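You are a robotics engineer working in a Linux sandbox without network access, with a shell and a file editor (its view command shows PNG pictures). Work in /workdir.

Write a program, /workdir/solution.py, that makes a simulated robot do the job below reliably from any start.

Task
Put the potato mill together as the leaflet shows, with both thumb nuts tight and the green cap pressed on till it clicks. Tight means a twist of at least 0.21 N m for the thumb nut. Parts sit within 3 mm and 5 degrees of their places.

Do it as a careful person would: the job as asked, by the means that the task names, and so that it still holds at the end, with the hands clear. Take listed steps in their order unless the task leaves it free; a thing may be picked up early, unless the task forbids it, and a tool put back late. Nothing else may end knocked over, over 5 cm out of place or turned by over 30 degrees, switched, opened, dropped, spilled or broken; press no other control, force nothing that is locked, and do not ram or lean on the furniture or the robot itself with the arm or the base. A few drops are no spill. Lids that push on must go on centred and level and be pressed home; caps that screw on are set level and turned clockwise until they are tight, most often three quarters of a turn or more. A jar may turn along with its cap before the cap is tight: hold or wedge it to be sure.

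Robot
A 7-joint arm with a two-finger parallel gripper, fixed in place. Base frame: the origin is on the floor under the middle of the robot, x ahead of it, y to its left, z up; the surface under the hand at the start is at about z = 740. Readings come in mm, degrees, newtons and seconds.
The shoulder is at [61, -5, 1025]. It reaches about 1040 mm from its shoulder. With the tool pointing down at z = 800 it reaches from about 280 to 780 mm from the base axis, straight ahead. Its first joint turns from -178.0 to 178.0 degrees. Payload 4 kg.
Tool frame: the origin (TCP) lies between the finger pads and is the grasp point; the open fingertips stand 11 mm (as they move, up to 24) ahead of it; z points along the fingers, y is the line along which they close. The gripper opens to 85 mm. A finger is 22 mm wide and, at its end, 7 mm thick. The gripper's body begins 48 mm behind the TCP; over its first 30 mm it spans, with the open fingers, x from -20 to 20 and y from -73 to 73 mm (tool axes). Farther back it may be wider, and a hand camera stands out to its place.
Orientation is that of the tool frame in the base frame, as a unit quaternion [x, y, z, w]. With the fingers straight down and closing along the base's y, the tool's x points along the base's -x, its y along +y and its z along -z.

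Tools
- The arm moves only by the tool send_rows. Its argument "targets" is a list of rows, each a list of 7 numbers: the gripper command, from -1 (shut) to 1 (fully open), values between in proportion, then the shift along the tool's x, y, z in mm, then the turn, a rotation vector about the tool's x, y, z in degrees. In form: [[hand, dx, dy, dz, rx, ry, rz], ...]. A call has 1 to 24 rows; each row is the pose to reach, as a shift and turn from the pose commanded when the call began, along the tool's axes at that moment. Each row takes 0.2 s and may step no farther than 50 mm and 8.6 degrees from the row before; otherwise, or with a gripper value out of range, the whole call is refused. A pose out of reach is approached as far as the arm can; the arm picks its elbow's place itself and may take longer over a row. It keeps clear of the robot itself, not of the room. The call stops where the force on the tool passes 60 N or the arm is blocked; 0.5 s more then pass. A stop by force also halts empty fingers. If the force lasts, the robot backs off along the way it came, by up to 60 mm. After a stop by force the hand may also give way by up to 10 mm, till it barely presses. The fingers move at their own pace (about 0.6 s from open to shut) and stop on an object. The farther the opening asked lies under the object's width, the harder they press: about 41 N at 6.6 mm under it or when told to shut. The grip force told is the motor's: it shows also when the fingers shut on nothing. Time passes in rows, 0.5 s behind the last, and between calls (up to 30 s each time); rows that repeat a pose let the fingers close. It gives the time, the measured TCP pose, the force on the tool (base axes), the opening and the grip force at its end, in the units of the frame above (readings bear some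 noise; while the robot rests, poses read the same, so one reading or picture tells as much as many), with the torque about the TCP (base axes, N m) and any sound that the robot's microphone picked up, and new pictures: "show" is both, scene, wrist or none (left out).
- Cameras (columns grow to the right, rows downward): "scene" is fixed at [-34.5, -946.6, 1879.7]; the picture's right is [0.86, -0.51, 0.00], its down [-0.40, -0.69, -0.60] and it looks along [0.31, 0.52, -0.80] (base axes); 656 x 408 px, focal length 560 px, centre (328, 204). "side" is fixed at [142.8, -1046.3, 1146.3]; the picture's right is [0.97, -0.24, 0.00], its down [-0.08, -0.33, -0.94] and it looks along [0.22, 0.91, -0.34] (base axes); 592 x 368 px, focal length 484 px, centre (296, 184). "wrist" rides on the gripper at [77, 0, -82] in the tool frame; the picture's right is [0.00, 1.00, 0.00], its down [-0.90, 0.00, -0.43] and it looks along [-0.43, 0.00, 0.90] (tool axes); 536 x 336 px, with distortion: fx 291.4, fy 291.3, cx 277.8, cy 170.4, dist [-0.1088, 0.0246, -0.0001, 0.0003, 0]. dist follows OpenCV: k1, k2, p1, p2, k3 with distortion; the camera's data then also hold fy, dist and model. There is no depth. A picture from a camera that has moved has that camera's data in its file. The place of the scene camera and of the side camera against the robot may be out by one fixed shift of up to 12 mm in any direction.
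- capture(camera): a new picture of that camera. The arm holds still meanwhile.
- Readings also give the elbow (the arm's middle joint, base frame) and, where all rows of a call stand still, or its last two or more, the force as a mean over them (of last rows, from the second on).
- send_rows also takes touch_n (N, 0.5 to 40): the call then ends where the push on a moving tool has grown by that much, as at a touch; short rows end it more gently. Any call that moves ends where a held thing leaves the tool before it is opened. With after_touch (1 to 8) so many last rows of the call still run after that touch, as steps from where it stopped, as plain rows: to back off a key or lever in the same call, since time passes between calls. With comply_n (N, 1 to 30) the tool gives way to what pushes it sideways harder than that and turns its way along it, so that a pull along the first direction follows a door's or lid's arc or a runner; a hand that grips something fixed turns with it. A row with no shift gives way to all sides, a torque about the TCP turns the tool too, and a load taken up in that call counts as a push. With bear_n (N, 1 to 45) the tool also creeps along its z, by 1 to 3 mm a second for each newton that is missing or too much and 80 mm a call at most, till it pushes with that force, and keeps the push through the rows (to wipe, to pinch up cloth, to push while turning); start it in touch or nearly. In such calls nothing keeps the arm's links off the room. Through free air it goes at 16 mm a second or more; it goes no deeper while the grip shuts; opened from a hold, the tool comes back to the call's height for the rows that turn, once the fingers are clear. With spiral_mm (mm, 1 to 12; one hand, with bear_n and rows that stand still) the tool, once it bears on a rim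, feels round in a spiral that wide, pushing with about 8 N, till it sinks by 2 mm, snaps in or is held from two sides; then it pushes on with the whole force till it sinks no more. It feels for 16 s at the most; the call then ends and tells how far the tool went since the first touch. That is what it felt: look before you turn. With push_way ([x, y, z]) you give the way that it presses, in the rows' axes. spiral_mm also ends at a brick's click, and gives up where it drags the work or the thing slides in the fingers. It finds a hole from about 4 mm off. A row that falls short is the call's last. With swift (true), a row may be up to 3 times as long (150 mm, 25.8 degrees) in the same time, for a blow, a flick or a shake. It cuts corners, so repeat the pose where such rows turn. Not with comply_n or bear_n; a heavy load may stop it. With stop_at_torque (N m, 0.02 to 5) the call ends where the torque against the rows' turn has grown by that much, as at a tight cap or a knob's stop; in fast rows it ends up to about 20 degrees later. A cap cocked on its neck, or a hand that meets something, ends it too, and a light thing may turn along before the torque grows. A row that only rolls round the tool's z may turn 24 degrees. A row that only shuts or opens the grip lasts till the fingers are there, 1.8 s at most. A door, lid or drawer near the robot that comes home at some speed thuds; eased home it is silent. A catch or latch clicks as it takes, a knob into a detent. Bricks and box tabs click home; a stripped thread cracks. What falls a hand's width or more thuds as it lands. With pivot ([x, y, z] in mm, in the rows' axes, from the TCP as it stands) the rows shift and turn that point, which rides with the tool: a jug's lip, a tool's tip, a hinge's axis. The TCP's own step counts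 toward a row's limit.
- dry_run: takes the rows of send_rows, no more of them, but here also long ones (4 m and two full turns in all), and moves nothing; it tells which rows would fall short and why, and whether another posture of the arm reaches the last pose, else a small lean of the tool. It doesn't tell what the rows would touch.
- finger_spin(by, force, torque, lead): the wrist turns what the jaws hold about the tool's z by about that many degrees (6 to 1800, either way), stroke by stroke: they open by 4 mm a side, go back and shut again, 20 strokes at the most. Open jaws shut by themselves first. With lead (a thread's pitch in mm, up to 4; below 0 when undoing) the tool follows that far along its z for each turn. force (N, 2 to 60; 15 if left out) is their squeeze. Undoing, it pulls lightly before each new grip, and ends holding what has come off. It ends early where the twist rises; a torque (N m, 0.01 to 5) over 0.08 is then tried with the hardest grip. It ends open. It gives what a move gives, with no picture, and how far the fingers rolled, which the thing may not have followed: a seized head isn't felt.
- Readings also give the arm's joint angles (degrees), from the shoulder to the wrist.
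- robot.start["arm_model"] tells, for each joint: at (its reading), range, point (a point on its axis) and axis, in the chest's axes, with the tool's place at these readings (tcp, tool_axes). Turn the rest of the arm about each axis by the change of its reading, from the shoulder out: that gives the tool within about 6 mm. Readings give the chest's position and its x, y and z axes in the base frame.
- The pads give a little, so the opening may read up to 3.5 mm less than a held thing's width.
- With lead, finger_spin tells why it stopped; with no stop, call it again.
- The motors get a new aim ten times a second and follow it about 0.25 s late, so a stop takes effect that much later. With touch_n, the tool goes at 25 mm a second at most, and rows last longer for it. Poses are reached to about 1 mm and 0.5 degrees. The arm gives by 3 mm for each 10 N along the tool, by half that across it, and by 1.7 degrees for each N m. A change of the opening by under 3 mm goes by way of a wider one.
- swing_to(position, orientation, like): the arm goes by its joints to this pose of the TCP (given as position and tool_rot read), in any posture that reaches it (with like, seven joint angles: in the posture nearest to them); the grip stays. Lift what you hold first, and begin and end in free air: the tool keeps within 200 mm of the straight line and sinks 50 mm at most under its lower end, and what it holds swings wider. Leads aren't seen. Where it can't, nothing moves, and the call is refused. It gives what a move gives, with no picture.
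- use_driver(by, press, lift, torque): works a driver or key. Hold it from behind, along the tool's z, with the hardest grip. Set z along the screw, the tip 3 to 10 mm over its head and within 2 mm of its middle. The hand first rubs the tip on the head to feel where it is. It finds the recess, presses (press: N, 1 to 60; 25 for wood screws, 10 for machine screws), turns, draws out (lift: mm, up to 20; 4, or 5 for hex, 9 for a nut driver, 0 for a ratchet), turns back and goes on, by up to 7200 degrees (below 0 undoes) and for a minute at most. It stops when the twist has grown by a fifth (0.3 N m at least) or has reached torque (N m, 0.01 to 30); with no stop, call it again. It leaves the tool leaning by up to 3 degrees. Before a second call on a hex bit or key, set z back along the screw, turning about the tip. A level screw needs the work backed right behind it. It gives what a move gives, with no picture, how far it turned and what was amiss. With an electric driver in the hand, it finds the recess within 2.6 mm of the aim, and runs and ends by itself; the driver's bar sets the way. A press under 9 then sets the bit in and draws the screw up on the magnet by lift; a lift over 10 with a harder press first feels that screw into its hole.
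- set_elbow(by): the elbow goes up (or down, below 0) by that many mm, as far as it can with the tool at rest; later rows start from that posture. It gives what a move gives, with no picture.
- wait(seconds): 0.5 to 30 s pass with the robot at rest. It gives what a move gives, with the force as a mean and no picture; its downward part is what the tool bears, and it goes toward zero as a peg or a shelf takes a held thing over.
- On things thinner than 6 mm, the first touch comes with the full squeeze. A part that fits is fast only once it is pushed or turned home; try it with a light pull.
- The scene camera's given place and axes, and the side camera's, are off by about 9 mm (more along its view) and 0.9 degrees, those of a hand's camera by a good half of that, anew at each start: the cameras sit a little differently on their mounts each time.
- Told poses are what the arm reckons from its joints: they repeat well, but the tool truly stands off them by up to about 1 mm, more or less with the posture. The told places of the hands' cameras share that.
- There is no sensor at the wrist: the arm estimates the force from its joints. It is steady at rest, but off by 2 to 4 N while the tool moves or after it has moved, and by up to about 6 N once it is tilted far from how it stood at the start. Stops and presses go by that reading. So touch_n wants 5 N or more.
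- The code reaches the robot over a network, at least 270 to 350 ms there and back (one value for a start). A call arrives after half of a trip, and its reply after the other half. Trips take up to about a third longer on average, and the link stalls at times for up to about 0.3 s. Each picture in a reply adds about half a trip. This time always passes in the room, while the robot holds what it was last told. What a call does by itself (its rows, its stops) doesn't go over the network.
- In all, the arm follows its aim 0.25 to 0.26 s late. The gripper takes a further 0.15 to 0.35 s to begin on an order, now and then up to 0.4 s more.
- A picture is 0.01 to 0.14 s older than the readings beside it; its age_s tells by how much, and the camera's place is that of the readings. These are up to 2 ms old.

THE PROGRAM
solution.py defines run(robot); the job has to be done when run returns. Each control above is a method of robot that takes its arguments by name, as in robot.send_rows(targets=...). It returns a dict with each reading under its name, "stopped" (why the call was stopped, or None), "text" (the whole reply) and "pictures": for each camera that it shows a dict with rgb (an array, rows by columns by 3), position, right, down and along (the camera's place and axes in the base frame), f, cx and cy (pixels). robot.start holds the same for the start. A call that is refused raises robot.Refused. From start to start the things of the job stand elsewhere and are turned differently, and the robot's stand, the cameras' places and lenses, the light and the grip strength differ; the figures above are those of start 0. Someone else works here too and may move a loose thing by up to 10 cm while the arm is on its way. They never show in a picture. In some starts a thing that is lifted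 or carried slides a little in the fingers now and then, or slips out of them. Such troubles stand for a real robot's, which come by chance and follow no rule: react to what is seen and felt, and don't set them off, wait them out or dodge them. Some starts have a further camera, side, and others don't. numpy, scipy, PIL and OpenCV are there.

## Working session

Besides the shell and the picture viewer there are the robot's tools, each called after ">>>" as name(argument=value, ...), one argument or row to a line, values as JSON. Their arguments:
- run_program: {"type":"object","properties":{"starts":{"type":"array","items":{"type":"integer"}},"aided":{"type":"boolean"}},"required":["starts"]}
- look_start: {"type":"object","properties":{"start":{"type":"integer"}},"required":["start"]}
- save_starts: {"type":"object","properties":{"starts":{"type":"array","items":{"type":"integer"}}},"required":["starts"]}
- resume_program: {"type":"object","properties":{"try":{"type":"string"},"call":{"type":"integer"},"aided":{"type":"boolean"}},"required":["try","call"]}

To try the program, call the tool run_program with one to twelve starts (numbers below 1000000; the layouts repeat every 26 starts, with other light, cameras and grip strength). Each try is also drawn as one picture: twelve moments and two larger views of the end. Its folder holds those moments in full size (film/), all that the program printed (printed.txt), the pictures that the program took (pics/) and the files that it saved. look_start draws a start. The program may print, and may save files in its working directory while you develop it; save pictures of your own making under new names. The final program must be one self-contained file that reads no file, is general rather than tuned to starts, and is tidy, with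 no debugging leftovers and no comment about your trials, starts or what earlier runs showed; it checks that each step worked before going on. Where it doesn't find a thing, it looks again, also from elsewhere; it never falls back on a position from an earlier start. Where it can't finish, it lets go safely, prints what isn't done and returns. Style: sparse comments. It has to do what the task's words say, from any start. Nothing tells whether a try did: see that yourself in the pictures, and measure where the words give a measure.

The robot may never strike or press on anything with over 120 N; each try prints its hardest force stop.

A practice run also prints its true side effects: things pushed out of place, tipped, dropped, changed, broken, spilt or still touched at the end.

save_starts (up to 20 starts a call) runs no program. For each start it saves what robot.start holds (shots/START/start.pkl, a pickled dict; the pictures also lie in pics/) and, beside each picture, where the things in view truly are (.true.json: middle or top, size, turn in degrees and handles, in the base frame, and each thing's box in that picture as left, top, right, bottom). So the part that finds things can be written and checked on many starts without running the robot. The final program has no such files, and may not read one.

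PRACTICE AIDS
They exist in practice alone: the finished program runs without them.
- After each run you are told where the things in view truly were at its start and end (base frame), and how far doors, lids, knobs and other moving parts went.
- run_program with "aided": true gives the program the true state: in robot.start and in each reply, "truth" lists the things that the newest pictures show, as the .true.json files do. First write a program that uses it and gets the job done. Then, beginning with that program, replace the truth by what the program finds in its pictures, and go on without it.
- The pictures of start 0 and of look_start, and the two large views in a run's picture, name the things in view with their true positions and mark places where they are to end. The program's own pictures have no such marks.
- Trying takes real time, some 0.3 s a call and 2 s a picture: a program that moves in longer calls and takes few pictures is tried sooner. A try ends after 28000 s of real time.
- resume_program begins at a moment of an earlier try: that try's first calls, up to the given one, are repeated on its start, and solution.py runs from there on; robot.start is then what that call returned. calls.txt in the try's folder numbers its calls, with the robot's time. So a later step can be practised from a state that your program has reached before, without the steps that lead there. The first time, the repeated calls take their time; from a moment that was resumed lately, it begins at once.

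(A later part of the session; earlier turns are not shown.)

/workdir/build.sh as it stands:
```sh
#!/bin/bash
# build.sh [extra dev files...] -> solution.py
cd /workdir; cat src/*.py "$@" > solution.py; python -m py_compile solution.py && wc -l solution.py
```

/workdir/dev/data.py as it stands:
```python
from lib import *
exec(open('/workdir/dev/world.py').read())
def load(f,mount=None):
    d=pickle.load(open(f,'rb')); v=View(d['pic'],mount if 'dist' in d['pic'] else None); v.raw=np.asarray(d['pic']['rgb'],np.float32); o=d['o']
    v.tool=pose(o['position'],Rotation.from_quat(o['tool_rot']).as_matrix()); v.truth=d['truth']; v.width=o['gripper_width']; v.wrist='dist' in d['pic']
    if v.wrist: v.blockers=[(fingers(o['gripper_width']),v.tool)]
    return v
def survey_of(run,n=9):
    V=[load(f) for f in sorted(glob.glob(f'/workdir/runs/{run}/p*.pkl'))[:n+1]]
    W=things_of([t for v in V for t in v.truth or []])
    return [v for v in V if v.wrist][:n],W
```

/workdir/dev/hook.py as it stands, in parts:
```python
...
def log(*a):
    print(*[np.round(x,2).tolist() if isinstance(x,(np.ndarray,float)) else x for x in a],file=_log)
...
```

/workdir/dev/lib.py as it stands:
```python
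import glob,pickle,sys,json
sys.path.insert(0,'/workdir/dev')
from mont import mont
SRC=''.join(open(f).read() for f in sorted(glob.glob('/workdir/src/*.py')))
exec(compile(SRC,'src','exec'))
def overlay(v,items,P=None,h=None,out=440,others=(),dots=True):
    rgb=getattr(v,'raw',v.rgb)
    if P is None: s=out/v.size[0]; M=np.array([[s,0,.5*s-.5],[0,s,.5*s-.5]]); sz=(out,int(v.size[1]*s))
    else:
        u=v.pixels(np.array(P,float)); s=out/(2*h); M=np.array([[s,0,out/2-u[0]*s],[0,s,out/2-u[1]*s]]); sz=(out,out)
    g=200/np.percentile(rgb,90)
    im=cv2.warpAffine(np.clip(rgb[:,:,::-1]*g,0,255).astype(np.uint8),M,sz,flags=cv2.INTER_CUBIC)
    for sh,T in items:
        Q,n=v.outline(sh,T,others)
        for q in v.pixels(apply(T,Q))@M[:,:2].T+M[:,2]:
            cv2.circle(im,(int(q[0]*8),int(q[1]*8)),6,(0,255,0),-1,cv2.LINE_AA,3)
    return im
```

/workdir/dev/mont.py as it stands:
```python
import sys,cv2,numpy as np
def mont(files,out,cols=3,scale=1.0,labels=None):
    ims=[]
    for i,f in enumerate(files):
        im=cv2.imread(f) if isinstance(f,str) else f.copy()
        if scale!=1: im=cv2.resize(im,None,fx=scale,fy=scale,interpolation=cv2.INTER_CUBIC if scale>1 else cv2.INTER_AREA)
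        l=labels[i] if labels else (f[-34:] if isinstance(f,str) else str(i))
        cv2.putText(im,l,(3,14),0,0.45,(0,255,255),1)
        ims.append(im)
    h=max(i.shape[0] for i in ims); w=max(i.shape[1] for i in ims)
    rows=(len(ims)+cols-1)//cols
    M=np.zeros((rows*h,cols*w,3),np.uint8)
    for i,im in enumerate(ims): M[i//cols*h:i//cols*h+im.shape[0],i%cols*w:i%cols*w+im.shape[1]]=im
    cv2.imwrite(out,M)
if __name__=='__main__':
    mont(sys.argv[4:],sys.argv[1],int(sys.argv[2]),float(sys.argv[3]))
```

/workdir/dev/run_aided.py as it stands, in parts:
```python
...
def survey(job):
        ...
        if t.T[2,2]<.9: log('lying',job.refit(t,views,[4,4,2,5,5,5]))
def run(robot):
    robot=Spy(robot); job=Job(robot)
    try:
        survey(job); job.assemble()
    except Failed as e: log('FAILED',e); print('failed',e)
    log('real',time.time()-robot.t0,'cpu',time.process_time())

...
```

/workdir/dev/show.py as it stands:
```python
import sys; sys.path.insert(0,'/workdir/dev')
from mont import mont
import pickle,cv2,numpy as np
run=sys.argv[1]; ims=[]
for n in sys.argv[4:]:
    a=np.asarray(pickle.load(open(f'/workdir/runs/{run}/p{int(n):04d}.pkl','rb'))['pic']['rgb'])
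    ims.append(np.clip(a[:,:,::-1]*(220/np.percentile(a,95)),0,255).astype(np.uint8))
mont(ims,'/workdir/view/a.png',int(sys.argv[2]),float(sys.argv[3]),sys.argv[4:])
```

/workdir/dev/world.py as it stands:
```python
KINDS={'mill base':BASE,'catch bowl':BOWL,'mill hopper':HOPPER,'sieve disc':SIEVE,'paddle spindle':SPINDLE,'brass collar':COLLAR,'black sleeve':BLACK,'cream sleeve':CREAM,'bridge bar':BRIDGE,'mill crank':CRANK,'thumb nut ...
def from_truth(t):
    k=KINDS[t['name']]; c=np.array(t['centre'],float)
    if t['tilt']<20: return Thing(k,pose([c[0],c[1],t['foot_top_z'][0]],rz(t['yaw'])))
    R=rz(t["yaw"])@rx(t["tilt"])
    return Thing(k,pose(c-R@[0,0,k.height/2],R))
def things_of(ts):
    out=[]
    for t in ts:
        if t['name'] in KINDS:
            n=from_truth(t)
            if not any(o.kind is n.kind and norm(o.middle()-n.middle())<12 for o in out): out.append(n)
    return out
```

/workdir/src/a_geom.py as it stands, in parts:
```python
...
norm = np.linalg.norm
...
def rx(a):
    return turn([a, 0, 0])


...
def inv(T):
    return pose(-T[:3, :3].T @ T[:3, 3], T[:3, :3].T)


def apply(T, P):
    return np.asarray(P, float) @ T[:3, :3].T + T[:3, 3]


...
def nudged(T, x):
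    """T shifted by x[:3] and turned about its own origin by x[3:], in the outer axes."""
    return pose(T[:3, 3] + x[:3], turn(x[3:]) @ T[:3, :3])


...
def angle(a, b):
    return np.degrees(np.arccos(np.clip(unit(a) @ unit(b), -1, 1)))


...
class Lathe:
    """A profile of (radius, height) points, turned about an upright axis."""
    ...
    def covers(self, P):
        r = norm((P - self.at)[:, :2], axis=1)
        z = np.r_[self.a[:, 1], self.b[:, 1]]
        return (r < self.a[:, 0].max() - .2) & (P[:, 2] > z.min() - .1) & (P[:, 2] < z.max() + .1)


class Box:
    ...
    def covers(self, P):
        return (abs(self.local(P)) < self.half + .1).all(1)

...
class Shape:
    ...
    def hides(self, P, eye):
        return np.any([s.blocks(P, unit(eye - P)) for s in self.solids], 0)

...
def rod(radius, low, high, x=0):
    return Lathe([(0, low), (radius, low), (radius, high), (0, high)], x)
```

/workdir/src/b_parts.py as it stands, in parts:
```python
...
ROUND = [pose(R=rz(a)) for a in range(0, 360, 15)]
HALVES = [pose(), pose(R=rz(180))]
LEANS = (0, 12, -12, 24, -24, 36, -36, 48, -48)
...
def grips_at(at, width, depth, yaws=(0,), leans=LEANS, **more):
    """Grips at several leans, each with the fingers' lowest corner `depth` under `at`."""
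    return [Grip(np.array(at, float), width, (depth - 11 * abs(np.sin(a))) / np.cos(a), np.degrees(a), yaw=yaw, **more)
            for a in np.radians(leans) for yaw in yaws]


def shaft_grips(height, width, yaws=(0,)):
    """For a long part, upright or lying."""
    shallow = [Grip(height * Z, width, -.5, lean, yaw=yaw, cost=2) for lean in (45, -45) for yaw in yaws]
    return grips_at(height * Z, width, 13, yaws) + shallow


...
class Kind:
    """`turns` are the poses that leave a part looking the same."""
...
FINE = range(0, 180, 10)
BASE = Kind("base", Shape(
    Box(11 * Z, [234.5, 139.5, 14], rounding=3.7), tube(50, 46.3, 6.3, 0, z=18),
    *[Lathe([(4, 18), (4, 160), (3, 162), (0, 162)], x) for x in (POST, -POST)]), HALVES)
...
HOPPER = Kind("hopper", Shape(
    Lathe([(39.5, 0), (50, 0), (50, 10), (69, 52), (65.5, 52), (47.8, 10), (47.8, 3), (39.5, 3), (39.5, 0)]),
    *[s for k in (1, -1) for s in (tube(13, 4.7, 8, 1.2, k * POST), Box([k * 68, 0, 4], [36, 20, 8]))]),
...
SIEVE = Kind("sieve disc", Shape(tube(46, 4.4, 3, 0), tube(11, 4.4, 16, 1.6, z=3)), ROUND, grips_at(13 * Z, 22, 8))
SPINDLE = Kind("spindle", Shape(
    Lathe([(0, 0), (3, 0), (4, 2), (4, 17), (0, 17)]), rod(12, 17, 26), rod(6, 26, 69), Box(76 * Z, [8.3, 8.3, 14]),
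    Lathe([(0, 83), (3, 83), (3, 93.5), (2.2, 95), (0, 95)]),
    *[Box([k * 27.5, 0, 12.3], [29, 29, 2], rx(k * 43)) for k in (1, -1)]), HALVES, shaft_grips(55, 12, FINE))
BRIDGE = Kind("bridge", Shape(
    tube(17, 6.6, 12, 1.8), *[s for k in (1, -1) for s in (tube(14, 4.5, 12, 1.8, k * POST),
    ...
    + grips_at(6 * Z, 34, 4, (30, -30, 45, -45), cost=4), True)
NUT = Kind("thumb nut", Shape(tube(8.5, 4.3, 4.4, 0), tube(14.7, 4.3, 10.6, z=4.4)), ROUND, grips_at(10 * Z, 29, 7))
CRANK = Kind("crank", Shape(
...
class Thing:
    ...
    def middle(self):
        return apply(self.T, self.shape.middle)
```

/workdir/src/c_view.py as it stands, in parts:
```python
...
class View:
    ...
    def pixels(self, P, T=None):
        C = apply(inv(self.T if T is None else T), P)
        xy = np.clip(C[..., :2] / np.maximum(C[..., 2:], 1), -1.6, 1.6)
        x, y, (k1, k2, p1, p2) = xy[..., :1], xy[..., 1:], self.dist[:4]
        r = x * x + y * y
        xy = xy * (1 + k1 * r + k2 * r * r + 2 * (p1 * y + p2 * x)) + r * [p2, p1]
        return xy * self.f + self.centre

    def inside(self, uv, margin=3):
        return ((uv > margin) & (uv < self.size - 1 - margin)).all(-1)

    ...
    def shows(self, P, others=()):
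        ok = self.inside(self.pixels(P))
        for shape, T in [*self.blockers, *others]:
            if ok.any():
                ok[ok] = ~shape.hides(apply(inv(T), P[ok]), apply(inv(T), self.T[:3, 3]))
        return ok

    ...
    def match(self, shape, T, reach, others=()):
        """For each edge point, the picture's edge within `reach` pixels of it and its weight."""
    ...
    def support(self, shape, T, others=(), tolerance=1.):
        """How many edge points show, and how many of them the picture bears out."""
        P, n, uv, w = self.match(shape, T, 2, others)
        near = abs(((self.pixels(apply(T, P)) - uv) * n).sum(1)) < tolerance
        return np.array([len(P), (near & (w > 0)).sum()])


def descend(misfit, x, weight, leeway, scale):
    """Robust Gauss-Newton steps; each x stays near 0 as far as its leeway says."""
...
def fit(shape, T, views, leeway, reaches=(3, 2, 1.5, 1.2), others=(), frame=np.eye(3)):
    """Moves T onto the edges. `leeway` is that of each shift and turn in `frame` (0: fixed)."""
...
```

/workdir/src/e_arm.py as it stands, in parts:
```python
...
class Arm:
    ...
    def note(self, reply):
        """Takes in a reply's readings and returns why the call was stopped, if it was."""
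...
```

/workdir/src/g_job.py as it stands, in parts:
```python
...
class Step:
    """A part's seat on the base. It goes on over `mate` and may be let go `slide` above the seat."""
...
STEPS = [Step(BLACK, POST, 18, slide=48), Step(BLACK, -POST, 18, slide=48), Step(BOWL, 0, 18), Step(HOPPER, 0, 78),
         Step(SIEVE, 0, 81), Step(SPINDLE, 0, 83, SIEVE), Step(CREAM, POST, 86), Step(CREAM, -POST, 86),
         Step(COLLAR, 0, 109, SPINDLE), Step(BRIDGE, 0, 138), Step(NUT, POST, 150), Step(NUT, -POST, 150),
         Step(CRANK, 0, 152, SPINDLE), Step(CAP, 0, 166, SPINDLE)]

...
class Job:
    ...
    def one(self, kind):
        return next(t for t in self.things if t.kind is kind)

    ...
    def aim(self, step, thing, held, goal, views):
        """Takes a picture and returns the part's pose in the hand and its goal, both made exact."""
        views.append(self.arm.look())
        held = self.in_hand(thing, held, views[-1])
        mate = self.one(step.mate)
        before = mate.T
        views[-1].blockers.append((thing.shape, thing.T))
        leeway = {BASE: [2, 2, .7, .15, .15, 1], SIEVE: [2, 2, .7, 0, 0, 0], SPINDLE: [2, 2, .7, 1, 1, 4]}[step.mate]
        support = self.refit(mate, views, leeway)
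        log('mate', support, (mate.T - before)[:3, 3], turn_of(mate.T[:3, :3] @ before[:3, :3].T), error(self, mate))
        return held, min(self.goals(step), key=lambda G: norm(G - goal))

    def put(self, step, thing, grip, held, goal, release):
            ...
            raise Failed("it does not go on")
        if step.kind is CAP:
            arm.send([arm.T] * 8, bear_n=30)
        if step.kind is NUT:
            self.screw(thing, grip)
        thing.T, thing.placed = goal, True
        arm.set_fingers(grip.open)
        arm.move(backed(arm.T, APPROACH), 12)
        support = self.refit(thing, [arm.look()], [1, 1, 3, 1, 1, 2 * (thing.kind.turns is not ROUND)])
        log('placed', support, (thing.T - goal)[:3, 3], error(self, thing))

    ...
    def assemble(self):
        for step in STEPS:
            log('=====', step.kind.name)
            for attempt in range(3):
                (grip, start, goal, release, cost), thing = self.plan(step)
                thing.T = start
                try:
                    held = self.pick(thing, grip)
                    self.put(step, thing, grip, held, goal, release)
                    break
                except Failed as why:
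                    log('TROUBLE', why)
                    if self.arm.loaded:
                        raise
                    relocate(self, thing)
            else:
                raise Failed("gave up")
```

View /workdir/start0/pics/000_scene.png

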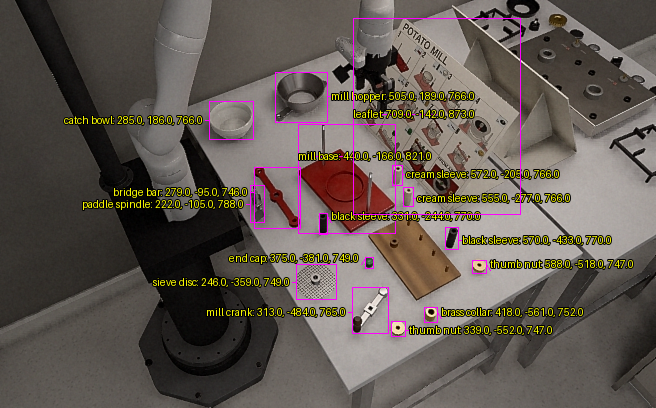

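```bash
cd /workdir && python dev/show.py 010_start1 3 1.1 123 130 135 146 153 220 && grep -v '^  #' runs/010_start1/log.txt | sed -n '/sieve/,$p' | cut -c1-260 | head -50
```

```text
===== sieve disc
pick sieve disc lean 0.0 support 0.75 moved [-0.49, 0.04, 0.0] TRUE-est [-0.6, 2.8, -0.5] c [307.0, 342.0, 749.0] yaw -4.0/-124.6 tilt 0/0.0 foot [740.0, 759.0]
at grasp [0.39, 0.02, -0.53] [0.15, 0.21, -0.32]
width 21.2 22
in hand 0.78 shift [0.01, 0.51, -0.22] turn [-0.25, 0.17, -0.0] TRUE-est [-0.3, 2.4, 0.2] c [56.0, 478.0, 933.0] yaw 9.0/-111.3 tilt 0/0.2 foot [923.0, 943.0]
mate 0.9 [-0.22, -0.06, 0.2] [0.07, -0.02, 0.09] TRUE-est [-0.4, 2.9, 0.1] c [55.0, 479.0, 821.0] yaw -21.0/-20.8 tilt 0/0.1 foot [740.0, 902.0]
in hand 0.76 shift [0.12, -0.06, -0.24] turn [0.17, -0.16, 0.0] TRUE-est [-0.8, 2.5, -0.4] c [55.0, 480.0, 850.0] yaw 10.0/-110.7 tilt 0/0.3 foot [840.0, 860.0]
mate 0.94 [0.27, 0.06, 0.07] [-0.01, -0.02, 0.0] TRUE-est [-0.7, 2.9, 0.0] c [55.0, 479.0, 821.0] yaw -21.0/-20.8 tilt 0/0.1 foot [740.0, 902.0]
before entry [-1.07, 0.44, 0.51]
down None left 1.28 rise 8.07 [0.23, 0.14]
placed 0.76 [-0.6, -0.01, 0.38] TRUE-est [-0.0, 2.9, 0.1] c [55.0, 479.0, 831.0] yaw 9.0/-110.8 tilt 0/0.2 foot [822.0, 841.0]
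===== spindle
pick spindle lean 0.0 support 0.86 moved [-0.3, 0.02, 0.0] TRUE-est [0.3, 3.0, -0.5] c [147.0, 306.0, 799.0] yaw -82.0/97.3 tilt 0/0.0 foot [752.0, 847.0]
at grasp [-0.27, -0.03, 0.07] [-0.05, 0.1, 0.19]
width 12.0 12
in hand 0.75 shift [-1.11, 0.73, 1.57] turn [-0.23, 0.25, -0.23] TRUE-est [-1.9, 3.5, 0.4] c [54.0, 478.0, 940.0] yaw -20.0/159.4 tilt 0/0.1 foot [893.0, 988.0]
mate 0.73 [0.94, 0.53, 0.03] [0.0, 0.0, 0.0] TRUE-est [-1.0, 2.3, 0.1] c [55.0, 479.0, 831.0] yaw 9.0/-110.8 tilt 0/0.2 foot [822.0, 841.0]
in hand 0.75 shift [-0.01, -0.2, 0.74] turn [0.1, 0.59, -0.09] TRUE-est [-1.9, 4.0, 1.5] c [54.0, 480.0, 900.0] yaw -21.0/159.0 tilt 0/0.5 foot [852.0, 948.0]
mate 0.73 [-0.37, -0.11, 0.38] [0.0, 0.0, 0.0] TRUE-est [-0.6, 2.4, -0.3] c [55.0, 479.0, 831.0] yaw 9.0/-110.8 tilt 0/0.2 foot [822.0, 841.0]
before entry [0.11, 0.1, 0.87]
down None left 0.89 rise 17.42 [0.21, -0.1]
placed 0.77 [-0.39, -0.07, 1.22] TRUE-est [-1.6, 3.5, 1.3] c [54.0, 480.0, 873.0] yaw -21.0/158.7 tilt 0/0.4 foot [825.0, 920.0]
===== cream sleeve
pick cream sleeve lean 0.0 support 0.89 moved [0.56, -0.04, 0.0] TRUE-est [-1.2, 2.5, 0.0] c [481.0, 531.0, 776.0] yaw 54.0/-126.0 tilt 0/0.0 foot [750.0, 802.0]
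at grasp [0.05, -0.41, -0.91] [-0.15, 0.05, 0.1]
width 19.9 20
in hand 0.91 shift [-0.07, 0.55, -0.13] turn [-0.11, -0.12, -0.0] TRUE-est [-1.6, 1.6, 0.0] c [160.0, 432.0, 950.0] yaw 145.0/-35.6 tilt 0/0.2 foot [924.0, 976.0]
mate 0.83 [0.33, 0.7, -0.09] [0.01, 0.01, -0.06] TRUE-est [-1.0, 2.2, 0.1] c [55.0, 479.0, 821.0] yaw -21.0/-20.9 tilt 0/0.1 foot [740.0, 902.0]
in hand 0.9 shift [0.02, 0.02, -0.03] turn [-0.02, -0.02, -0.0] TRUE-est [-1.0, 2.4, 0.1] c [143.0, 446.0, 940.0] yaw 145.0/-35.6 tilt 0/0.2 foot [914.0, 966.0]
mate 0.88 [0.08, 0.02, -0.0] [0.01, 0.02, -0.05] TRUE-est [-1.1, 2.2, 0.1] c [55.0, 479.0, 821.0] yaw -21.0/-20.9 tilt 0/0.1 foot [740.0, 902.0]
before entry [-0.02, -0.48, -0.03]
down None left 0.25 rise 76.09 [-0.12, -0.18]
placed 0.92 [0.01, -0.5, -0.87] TRUE-est [-1.9, 2.1, 1.1] c [142.0, 445.0, 852.0] yaw 145.0/-35.9 tilt 0/0.3 foot [826.0, 878.0]
===== cream sleeve
pick cream sleeve lean 0.0 support 0.89 moved [-0.06, 0.15, 0.0] TRUE-est [-0.3, 3.1, 0.0] c [439.0, 372.0, 766.0] yaw -124.0/-139.0 tilt 0/0.0 foot [740.0, 792.0]
at grasp [0.25, -0.17, 0.17] [0.07, 0.15, 0.14]
width 19.1 20
in hand 0.9 shift [0.35, 0.53, -0.9] turn [0.02, -0.24, 0.0] TRUE-est [-2.1, 1.6, -0.1] c [-16.0, 499.0, 950.0] yaw -21.0/-36.1 tilt 0/0.5 foot [924.0, 976.0]
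mate 0.91 [0.62, -0.77, -0.12] [-0.04, -0.0, 0.1] TRUE-est [-1.7, 2.9, 0.2] c [55.0, 479.0, 821.0] yaw -21.0/-20.8 tilt 0/0.2 foot [740.0, 902.0]
in hand 0.91 shift [0.32, -0.18, -0.3] turn [0.19, 0.06, 0.0] TRUE-est [-1.1, 1.2, -0.7] c [-32.0, 511.0, 939.0] yaw -20.0/-35.6 tilt 0/0.1 foot [913.0, 965.0]
mate 0.92 [0.07, 0.01, 0.02] [0.02, 0.01, -0.0] TRUE-est [-1.8, 2.9, 0.2] c [55.0, 479.0, 821.0] yaw -21.0/-20.8 tilt 0/0.1 foot [740.0, 902.0]
before entry [-0.51, -0.3, 0.4]
down None left 0.91 rise 75.91 [-0.21, 0.3]
placed 0.85 [-0.51, 0.3, 1.56] TRUE-est [-0.4, 2.0, -1.5] c [-32.0, 512.0, 852.0] yaw -19.0/-35.8 tilt 0/0.3 foot [826.0, 878.0]
===== brass collar
pick brass collar lean -24.0 support 0.01 moved [1.67, 1.39, 0.0] TRUE-est [19.6, 59.8, 0.0] c [258.0, 593.0, 752.0] yaw 70.0/-109.0 tilt 0/0.0 foot [740.0, 764.0]
TROUBLE it is not where it was
relocated [258.0, 593.0, 752.0] [0.0, 0.0, 1.0]
pick brass collar lean -24.0 support 0.91 moved [-0.02, -1.67, 0.0] TRUE-est [0.0, 1.7, 0.0] c [258.0, 593.0, 752.0] yaw 70.0/175.0 tilt 0/0.0 foot [740.0, 764.0]
at grasp [0.72, -0.1, -0.31] [-0.14, -0.03, -0.05]
```

View /workdir/view/a.png

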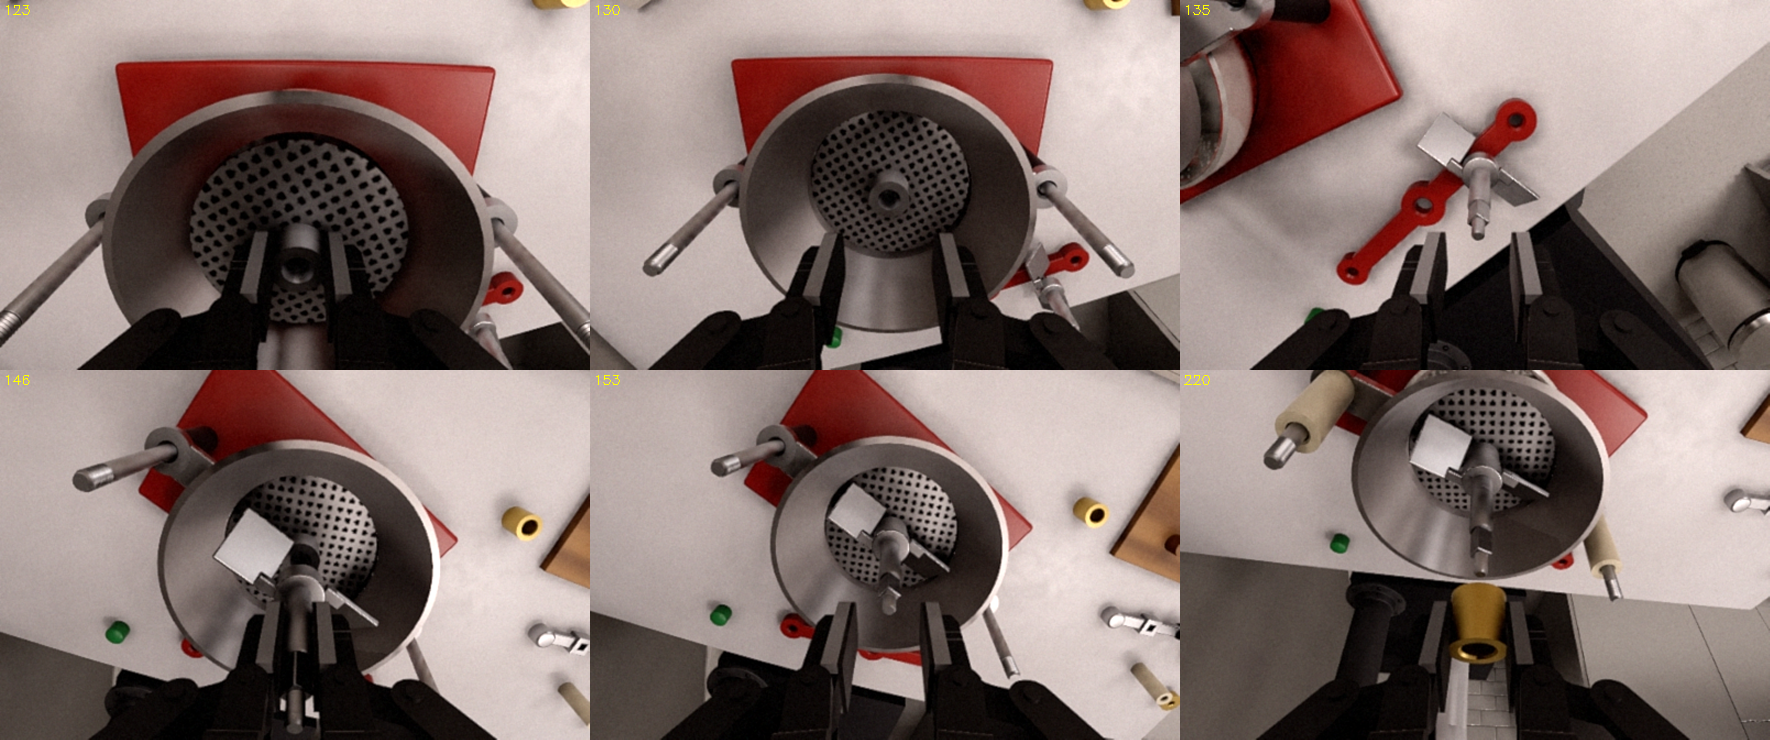

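```bash
cd /workdir && export OMP_NUM_THREADS=1 OPENBLAS_NUM_THREADS=1 && cat > dev/t1.py <<'E'
import sys; sys.path.insert(0,'/workdir/dev')
from data import *
ims=[]
for run in ('010_start0','010_start1','010_start6'):
    m=np.load(f'runs/{run}/mount.npy')
    for f in sorted(glob.glob(f'runs/{run}/p*.pkl')):
        v=load(f,m)
        for t in things_of(v.truth or []):
            if t.kind is SPINDLE and v.wrist:
                d=norm(t.middle()-v.T[:3,3])
                if d<240 and v.inside(v.pixels(t.middle()),30):
                    print(run,f[-8:-4],round(d),round(angle(v.T[:3,3]-t.middle(),Z)),t.T[2,3])
E
python dev/t1.py
```

```text
010_start0 0135 173 37 740.0
010_start0 0143 120 49 894.0
010_start0 0146 121 48 851.0
010_start0 0153 120 48 851.0
010_start0 0160 120 48 851.0
010_start1 0045 210 46 752.0
010_start1 0135 181 25 752.0
010_start1 0143 129 36 893.0
010_start1 0146 130 36 852.0
010_start1 0153 181 26 825.0
010_start1 0188 239 38 825.0
010_start1 0197 224 48 825.0
010_start1 0218 169 32 825.0
010_start1 0220 173 39 825.0
010_start1 0227 174 39 825.0
010_start1 0234 175 40 825.0
010_start6 0139 172 24 740.0
010_start6 0147 120 36 893.0
010_start6 0150 121 36 855.0
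010_start6 0157 120 35 854.0
010_start6 0164 121 34 853.0
```

```bash
cd /workdir && export OMP_NUM_THREADS=1 OPENBLAS_NUM_THREADS=1 && cat > dev/t1.py <<'E'
import sys; sys.path.insert(0,'/workdir/dev')
from data import *
ims=[]
for run,ns in (('010_start0',(135,143,146)),('010_start1',(45,135,218,220,143)),('010_start6',(139,147))):
    m=np.load(f'runs/{run}/mount.npy')
    for n in ns:
        v=load(f'runs/{run}/p{n:04d}.pkl',m)
        for t in things_of(v.truth or []):
            if t.kind is SPINDLE and v.wrist:
                best=max(((v.support(t.shape,T)[1],T) for T in [fit(t.shape,t.T@S,[v],[3,3,1,1,1,2],(6,4,2.5,1.5,1.2)) for S in HALVES[:1]]),key=lambda a:a[0])
                ims.append(overlay(v,[(t.shape,best[1])],t.middle(),60*291/norm(t.middle()-v.T[:3,3]),out=420))
mont(ims,'view/a.png',5)
E
python dev/t1.py
```

```text
(no output)
```

View /workdir/view/a.png

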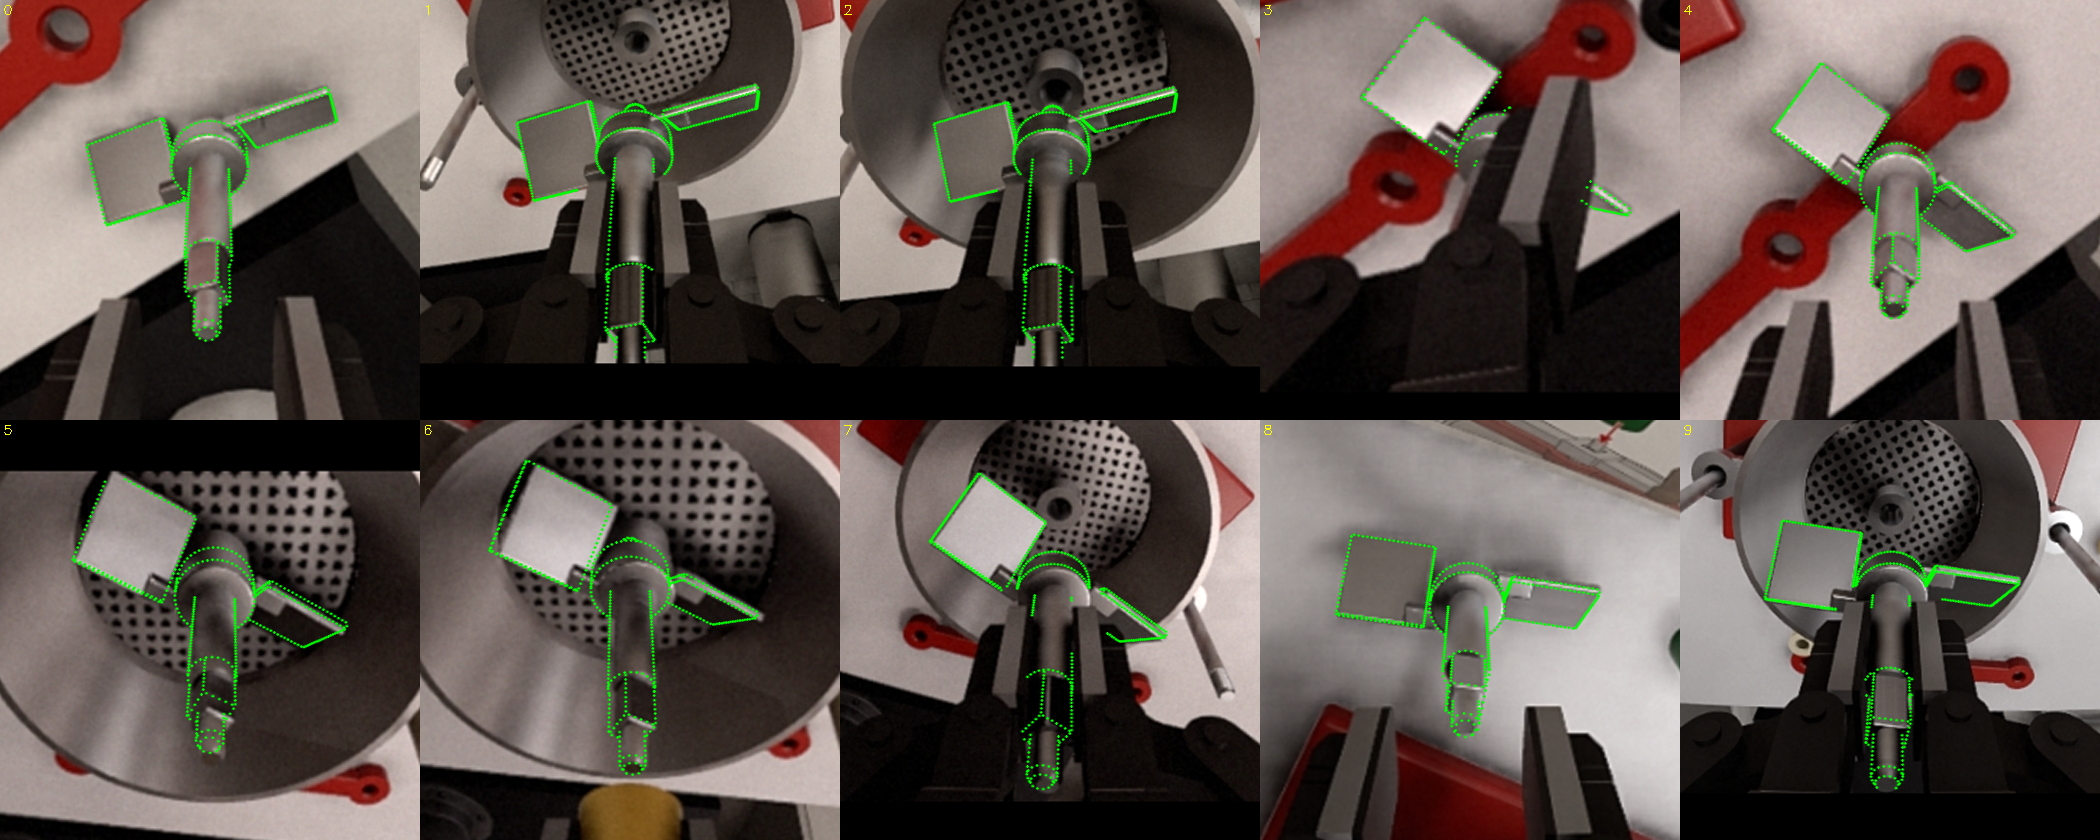

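```bash
cd /workdir && export OMP_NUM_THREADS=1 OPENBLAS_NUM_THREADS=1 && cat > dev/meas5.py <<'E'
import sys; sys.path.insert(0,'/workdir/dev')
from data import *
import lib
spread0=lib.spread
def alledges(solids,eye):
    lib.spread=lambda l,s,most=400:(np.arange(40 if most==70 else 14)+.5)/(40 if most==70 else 14)
    r=[s.edges(eye,.01) for s in solids]; lib.spread=spread0
    return r
class Fixed:
    def __init__(s,P,T,m): s.P,s.T,s.middle=P,T,m
    def edges(s,e,st): return s.P,s.T
def measure(fn,par,items,reaches=(4,3,2,1.5,1.2),fixed=()):
    "items: (view,T,leeway6)"
    keys=[k for k in par if k not in fixed]; x00=np.array([par[k] for k in keys],float); nk=len(keys); nv=len(items)
    def un(x): return type('p',(),{**par,**dict(zip(keys,x))})
    x=np.r_[x00,np.zeros(6*nv)]; o0=x.copy()
    TT=lambda x,i: nudged(items[i][1],x[nk+6*i:][:6])
    for reach in reaches:
        sol=fn(un(x)); sh=Shape(*sol); obs=[]
        for i,(v,_,_) in enumerate(items):
            M=TT(x,i); eye=apply(inv(M),v.T[:3,3]); E=alledges(sol,eye)
            keep=np.hstack([~np.any([o.covers(P)&(o is not s) for o in sol],0) for s,(P,_) in zip(sol,E)])
            P=np.vstack([e[0] for e in E]); W=np.vstack([e[1] for e in E])
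            keep&=~sh.hides(P,eye); keep&=v.shows(apply(M,P))
            if keep.sum()<5: continue
            Q,n,uv,w=v.match(Fixed(P[keep],W[keep],sh.middle),M,reach)
            obs.append((i,v,eye,keep,n,uv,w))
        cache={}
        def f(x):
            key=x[:nk].tobytes()
            if key not in cache:
                sol=fn(un(x)); cache[key]=[np.vstack([e[0] for e in alledges(sol,o[2])]) for o in obs]
            r=[]
            for (i,v,eye,keep,n,uv,w),P in zip(obs,cache[key]):
                if len(P)!=len(keep): r.append(w*0); continue
                r.append(((v.pixels(apply(TT(x,i),P[keep]))-uv)*n).sum(1))
            return np.hstack(r)
        x=o0+descend(lambda d:f(o0+d),x-o0,np.hstack([o[-1] for o in obs]),np.r_[np.full(nk,2.),np.hstack([i[2] for i in items])],.4*reach)
    print(fn.__name__,nv,'views',{k:round(float(a),1) for k,a in zip(keys,x)}); print(x[nk:].reshape(-1,6).round(1))
    return Shape(*fn(un(x))),[TT(x,i) for i in range(nv)]
def gather(kind,runs,maxd=240):
    out=[]
    for run,ns in runs:
        m=np.load(f'/workdir/runs/{run}/mount.npy')
        for n in ns:
            v=load(f'/workdir/runs/{run}/p{n:04d}.pkl',m)
            c=[t for t in things_of(v.truth or []) if t.kind is kind]
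            t=min(c,key=lambda t:norm(t.middle()-v.tool[:3,3])); out.append((v,t.T))
    return out
def pics(sh,Ts,items,h=60,cols=5):
    mont([overlay(v,[(sh,T)],apply(T,sh.middle),h*291/norm(apply(T,sh.middle)-v.T[:3,3]),out=400) for T,(v,*_) in zip(Ts,items)],'/workdir/view/a.png',cols)
E
cat > dev/t1.py <<'E'
from meas5 import *
def spindle(p): return [Lathe([(0,0),(3,0),(p.pr,2),(p.pr,p.h0),(0,p.h0)]),Lathe([(0,p.h0),(p.hr-p.c,p.h0),(p.hr,p.h0+p.c),(p.hr,p.h1-p.c),(p.hr-p.c,p.h1),(0,p.h1)]),rod(p.sr,p.h1,p.s1),Box([0,0,(p.s1+p.q1)/2],[p.q,p.q,p.q1-p.s1]),Lathe([(0,p.q1),(p.tr,p.q1),(p.tr,p.top-1.5),(p.tt,p.top),(0,p.top)])]+[Box([k*(p.b0+p.b1)/2,k*p.by,p.bz],[p.b1-p.b0,p.bw,p.bt],rx(k*p.ba)) for k in(1,-1)]
it=gather(SPINDLE,(('010_start0',(135,143,146)),('010_start1',(135,218,220,143,153)),('010_start6',(139,147))))
it=[(v,fit(SPINDLE.shape,T,[v],[3,3,.3,.5,.5,2],(6,4,2.5)),[1,1,.15,.3,.3,1]) for v,T in it]
sh,Ts=measure(spindle,dict(pr=4,h0=16,hr=12,c=1,h1=28,sr=6,s1=69,q=8.5,q1=83,tr=3,tt=2.2,top=95,b0=13,b1=42,by=0,bz=12,bw=29,ba=43,bt=2),it,fixed=('top','c'))
pics(sh,Ts,it)
E
python dev/t1.py
```

```text
spindle 10 views {'pr': 4.5, 'h0': 16.5, 'hr': 11.9, 'h1': 28.4, 'sr': 5.8, 's1': 69.7, 'q': 7.5, 'q1': 83.5, 'tr': 3.0, 'tt': 2.1, 'b0': 13.4, 'b1': 41.5, 'by': 0.1, 'bz': 13.4, 'bw': 29.4, 'ba': 42.4, 'bt': 2.3}
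[[ 0.8 -0.6  0.1 -0.2 -0.3 -0.5]
 [ 0.9 -0.3 -0.1  0.2  0.2 -0.2]
 [ 1.1 -0.4  0.1  0.1  0.1  0.1]
 [ 0.3  0.3 -0.   0.  -0.2 -0.2]
 [ 0.8 -0.7 -0.1 -0.4 -0.2 -1.2]
 [ 1.8 -0.4 -0.  -0.1 -0.8 -0.6]
 [ 0.3 -0.4 -0.  -0.2 -0.3 -1.3]
 [ 0.3 -0.1 -0.   0.2  0.1 -0.6]
 [-0.1  0.5 -0.   0.  -0.1  0.1]
 [ 0.3  0.5  0.1  0.5 -0.2 -0.2]]
```

View /workdir/view/a.png

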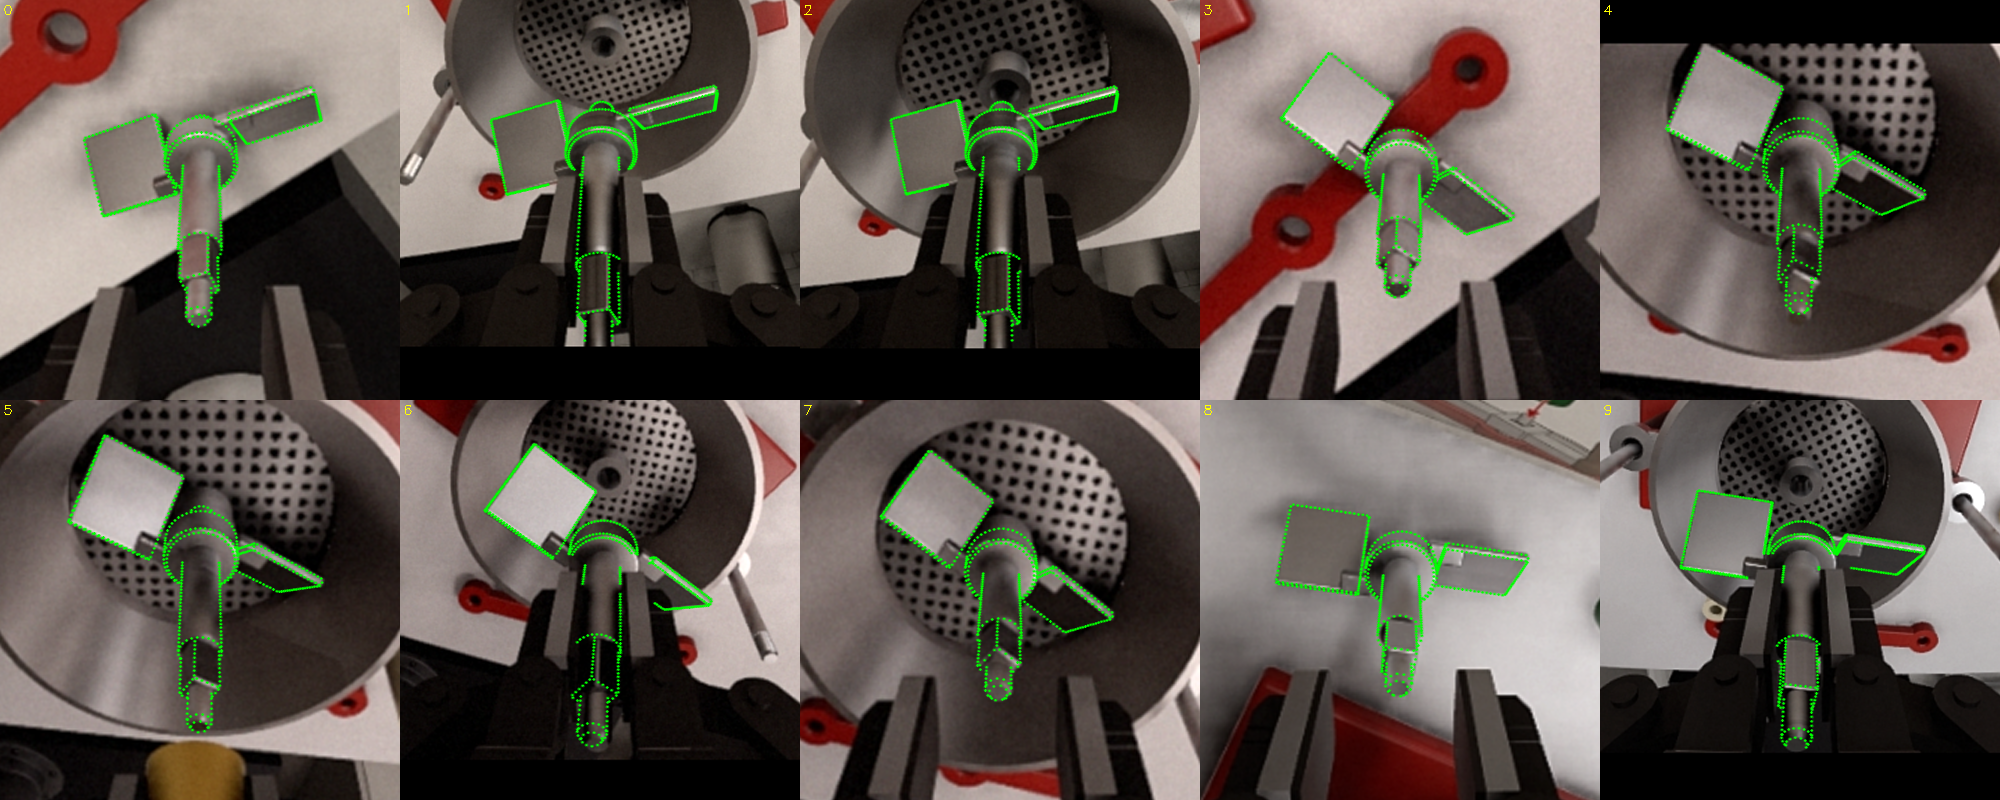

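```bash
cd /workdir && python - <<'E'
import re
p='src/b_parts.py'; s=open(p).read()
a=s.index('SPINDLE = Kind'); b=s.index('BRIDGE = Kind')
s=s[:a]+'''SPINDLE = Kind("spindle", Shape(
    Lathe([(0, 0), (3, 0), (4, 2), (4, 16.3), (0, 16.3)]), rod(11.9, 16.3, 28.2), rod(5.9, 28.2, 69.5),
    Box(76.4 * Z, [7.8, 7.8, 13.8]), Lathe([(0, 83.3), (3, 83.3), (3, 93.5), (2.1, 95), (0, 95)]),
    *[Box([k * 27.5, 0, 13.3], [28.2, 29.4, 2.3], rx(k * 42.4)) for k in (1, -1)]), HALVES, shaft_grips(55, 12, FINE))
'''+s[b:]
s=s.replace('(39.5, 0), (50, 0), (50, 10), (69, 52), (65.5, 52), (47.8, 10), (47.8, 3), (39.5, 3), (39.5, 0)','(39.5, 0), (50, 0), (50, 10), (69, 52), (65.5, 52), (47.8, 10), (47.8, 4), (39.5, 4), (39.5, 0)')
s=s.replace('grips_at(10 * Z, 29, 7))','grips_at(10 * Z, 29, 7, leans=(0,)) + grips_at(10 * Z, 29, 7, leans=LEANS[1:], cost=20))')
open(p,'w').write(s)
p='src/g_job.py'; s=open(p).read()
s=s.replace('Step(SIEVE, 0, 81), Step(SPINDLE, 0, 83, SIEVE)','Step(SIEVE, 0, 82), Step(SPINDLE, 0, 85, SIEVE)').replace('COLLAR, 0, 109','COLLAR, 0, 113.3').replace('CRANK, 0, 152','CRANK, 0, 154.5').replace('CAP, 0, 166','CAP, 0, 168.5')
s=s.replace('''[1, 1, 3, 1, 1, 2 * (thing.kind.turns is not ROUND)])''','''[1, 1, 0, 0, 0, 2 * (thing.kind.turns is not ROUND)], (2.5, 1.5, 1.2))''')
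s=s.replace('SIEVE: [2, 2, .7, 0, 0, 0], SPINDLE: [2, 2, .7, 1, 1, 4]','SIEVE: [1, 1, 0, 0, 0, 0], SPINDLE: [1, 1, 0, .7, .7, 4]')
s=s.replace('''        for step in STEPS:
            log(''','''        for step in STEPS:
            if any(t.placed and t.kind is step.kind and norm(t.T[:2, 3] - (self.one(BASE).T @ step.seat)[:2, 3]) < 9 for t in self.things):
                continue
            log(''')
open(p,'w').write(s)
p='dev/run_aided.py'; s=open(p).read()
s=s.replace('''        survey(job); job.assemble()''','''        if robot.start['time_s']>1: restore(job)
        else: survey(job)
        job.assemble()''')
s=s.replace('def run(robot):','''def dump(job):
    a=job.arm
    pickle.dump(dict(things=[(t.kind.name,t.T,t.placed) for t in job.things],mount=a.mount,bias=a.bias,hand=a.hand,t=a.reply['time_s'],p=a.reply['position']),open(f'state{a.robot.n:04d}.pkl','wb'))
def restore(job):
    import glob
    a=job.arm; S=[(pickle.load(open(f,'rb')),f) for f in glob.glob('/workdir/runs/*/state*.pkl')]
    s,f=min(S,key=lambda s:abs(s[0]['t']-a.reply['time_s'])+norm(np.array(s[0]['p'])-a.reply['position']))
    log('restored',f); K={k.name:k for k in KINDS.values()}
    for n,T,pl in s['things']:
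        job.things.append(Thing(K[n],T)); job.things[-1].placed=pl
    a.mount,a.bias,a.hand=s['mount'],s['bias'],s['hand']; a.note(a.reply); np.save('mount.npy',a.mount)
def run(robot):''')
open(p,'w').write(s)
p='src/g_job.py'; s=open(p).read()
s=s.replace("log('=====', step.kind.name)","log('=====', step.kind.name, self.arm.robot.n, dump(self))")
open(p,'w').write(s)
E
./build.sh dev/hook.py dev/world.py dev/run_aided.py
```

```text
1014 solution.py
```

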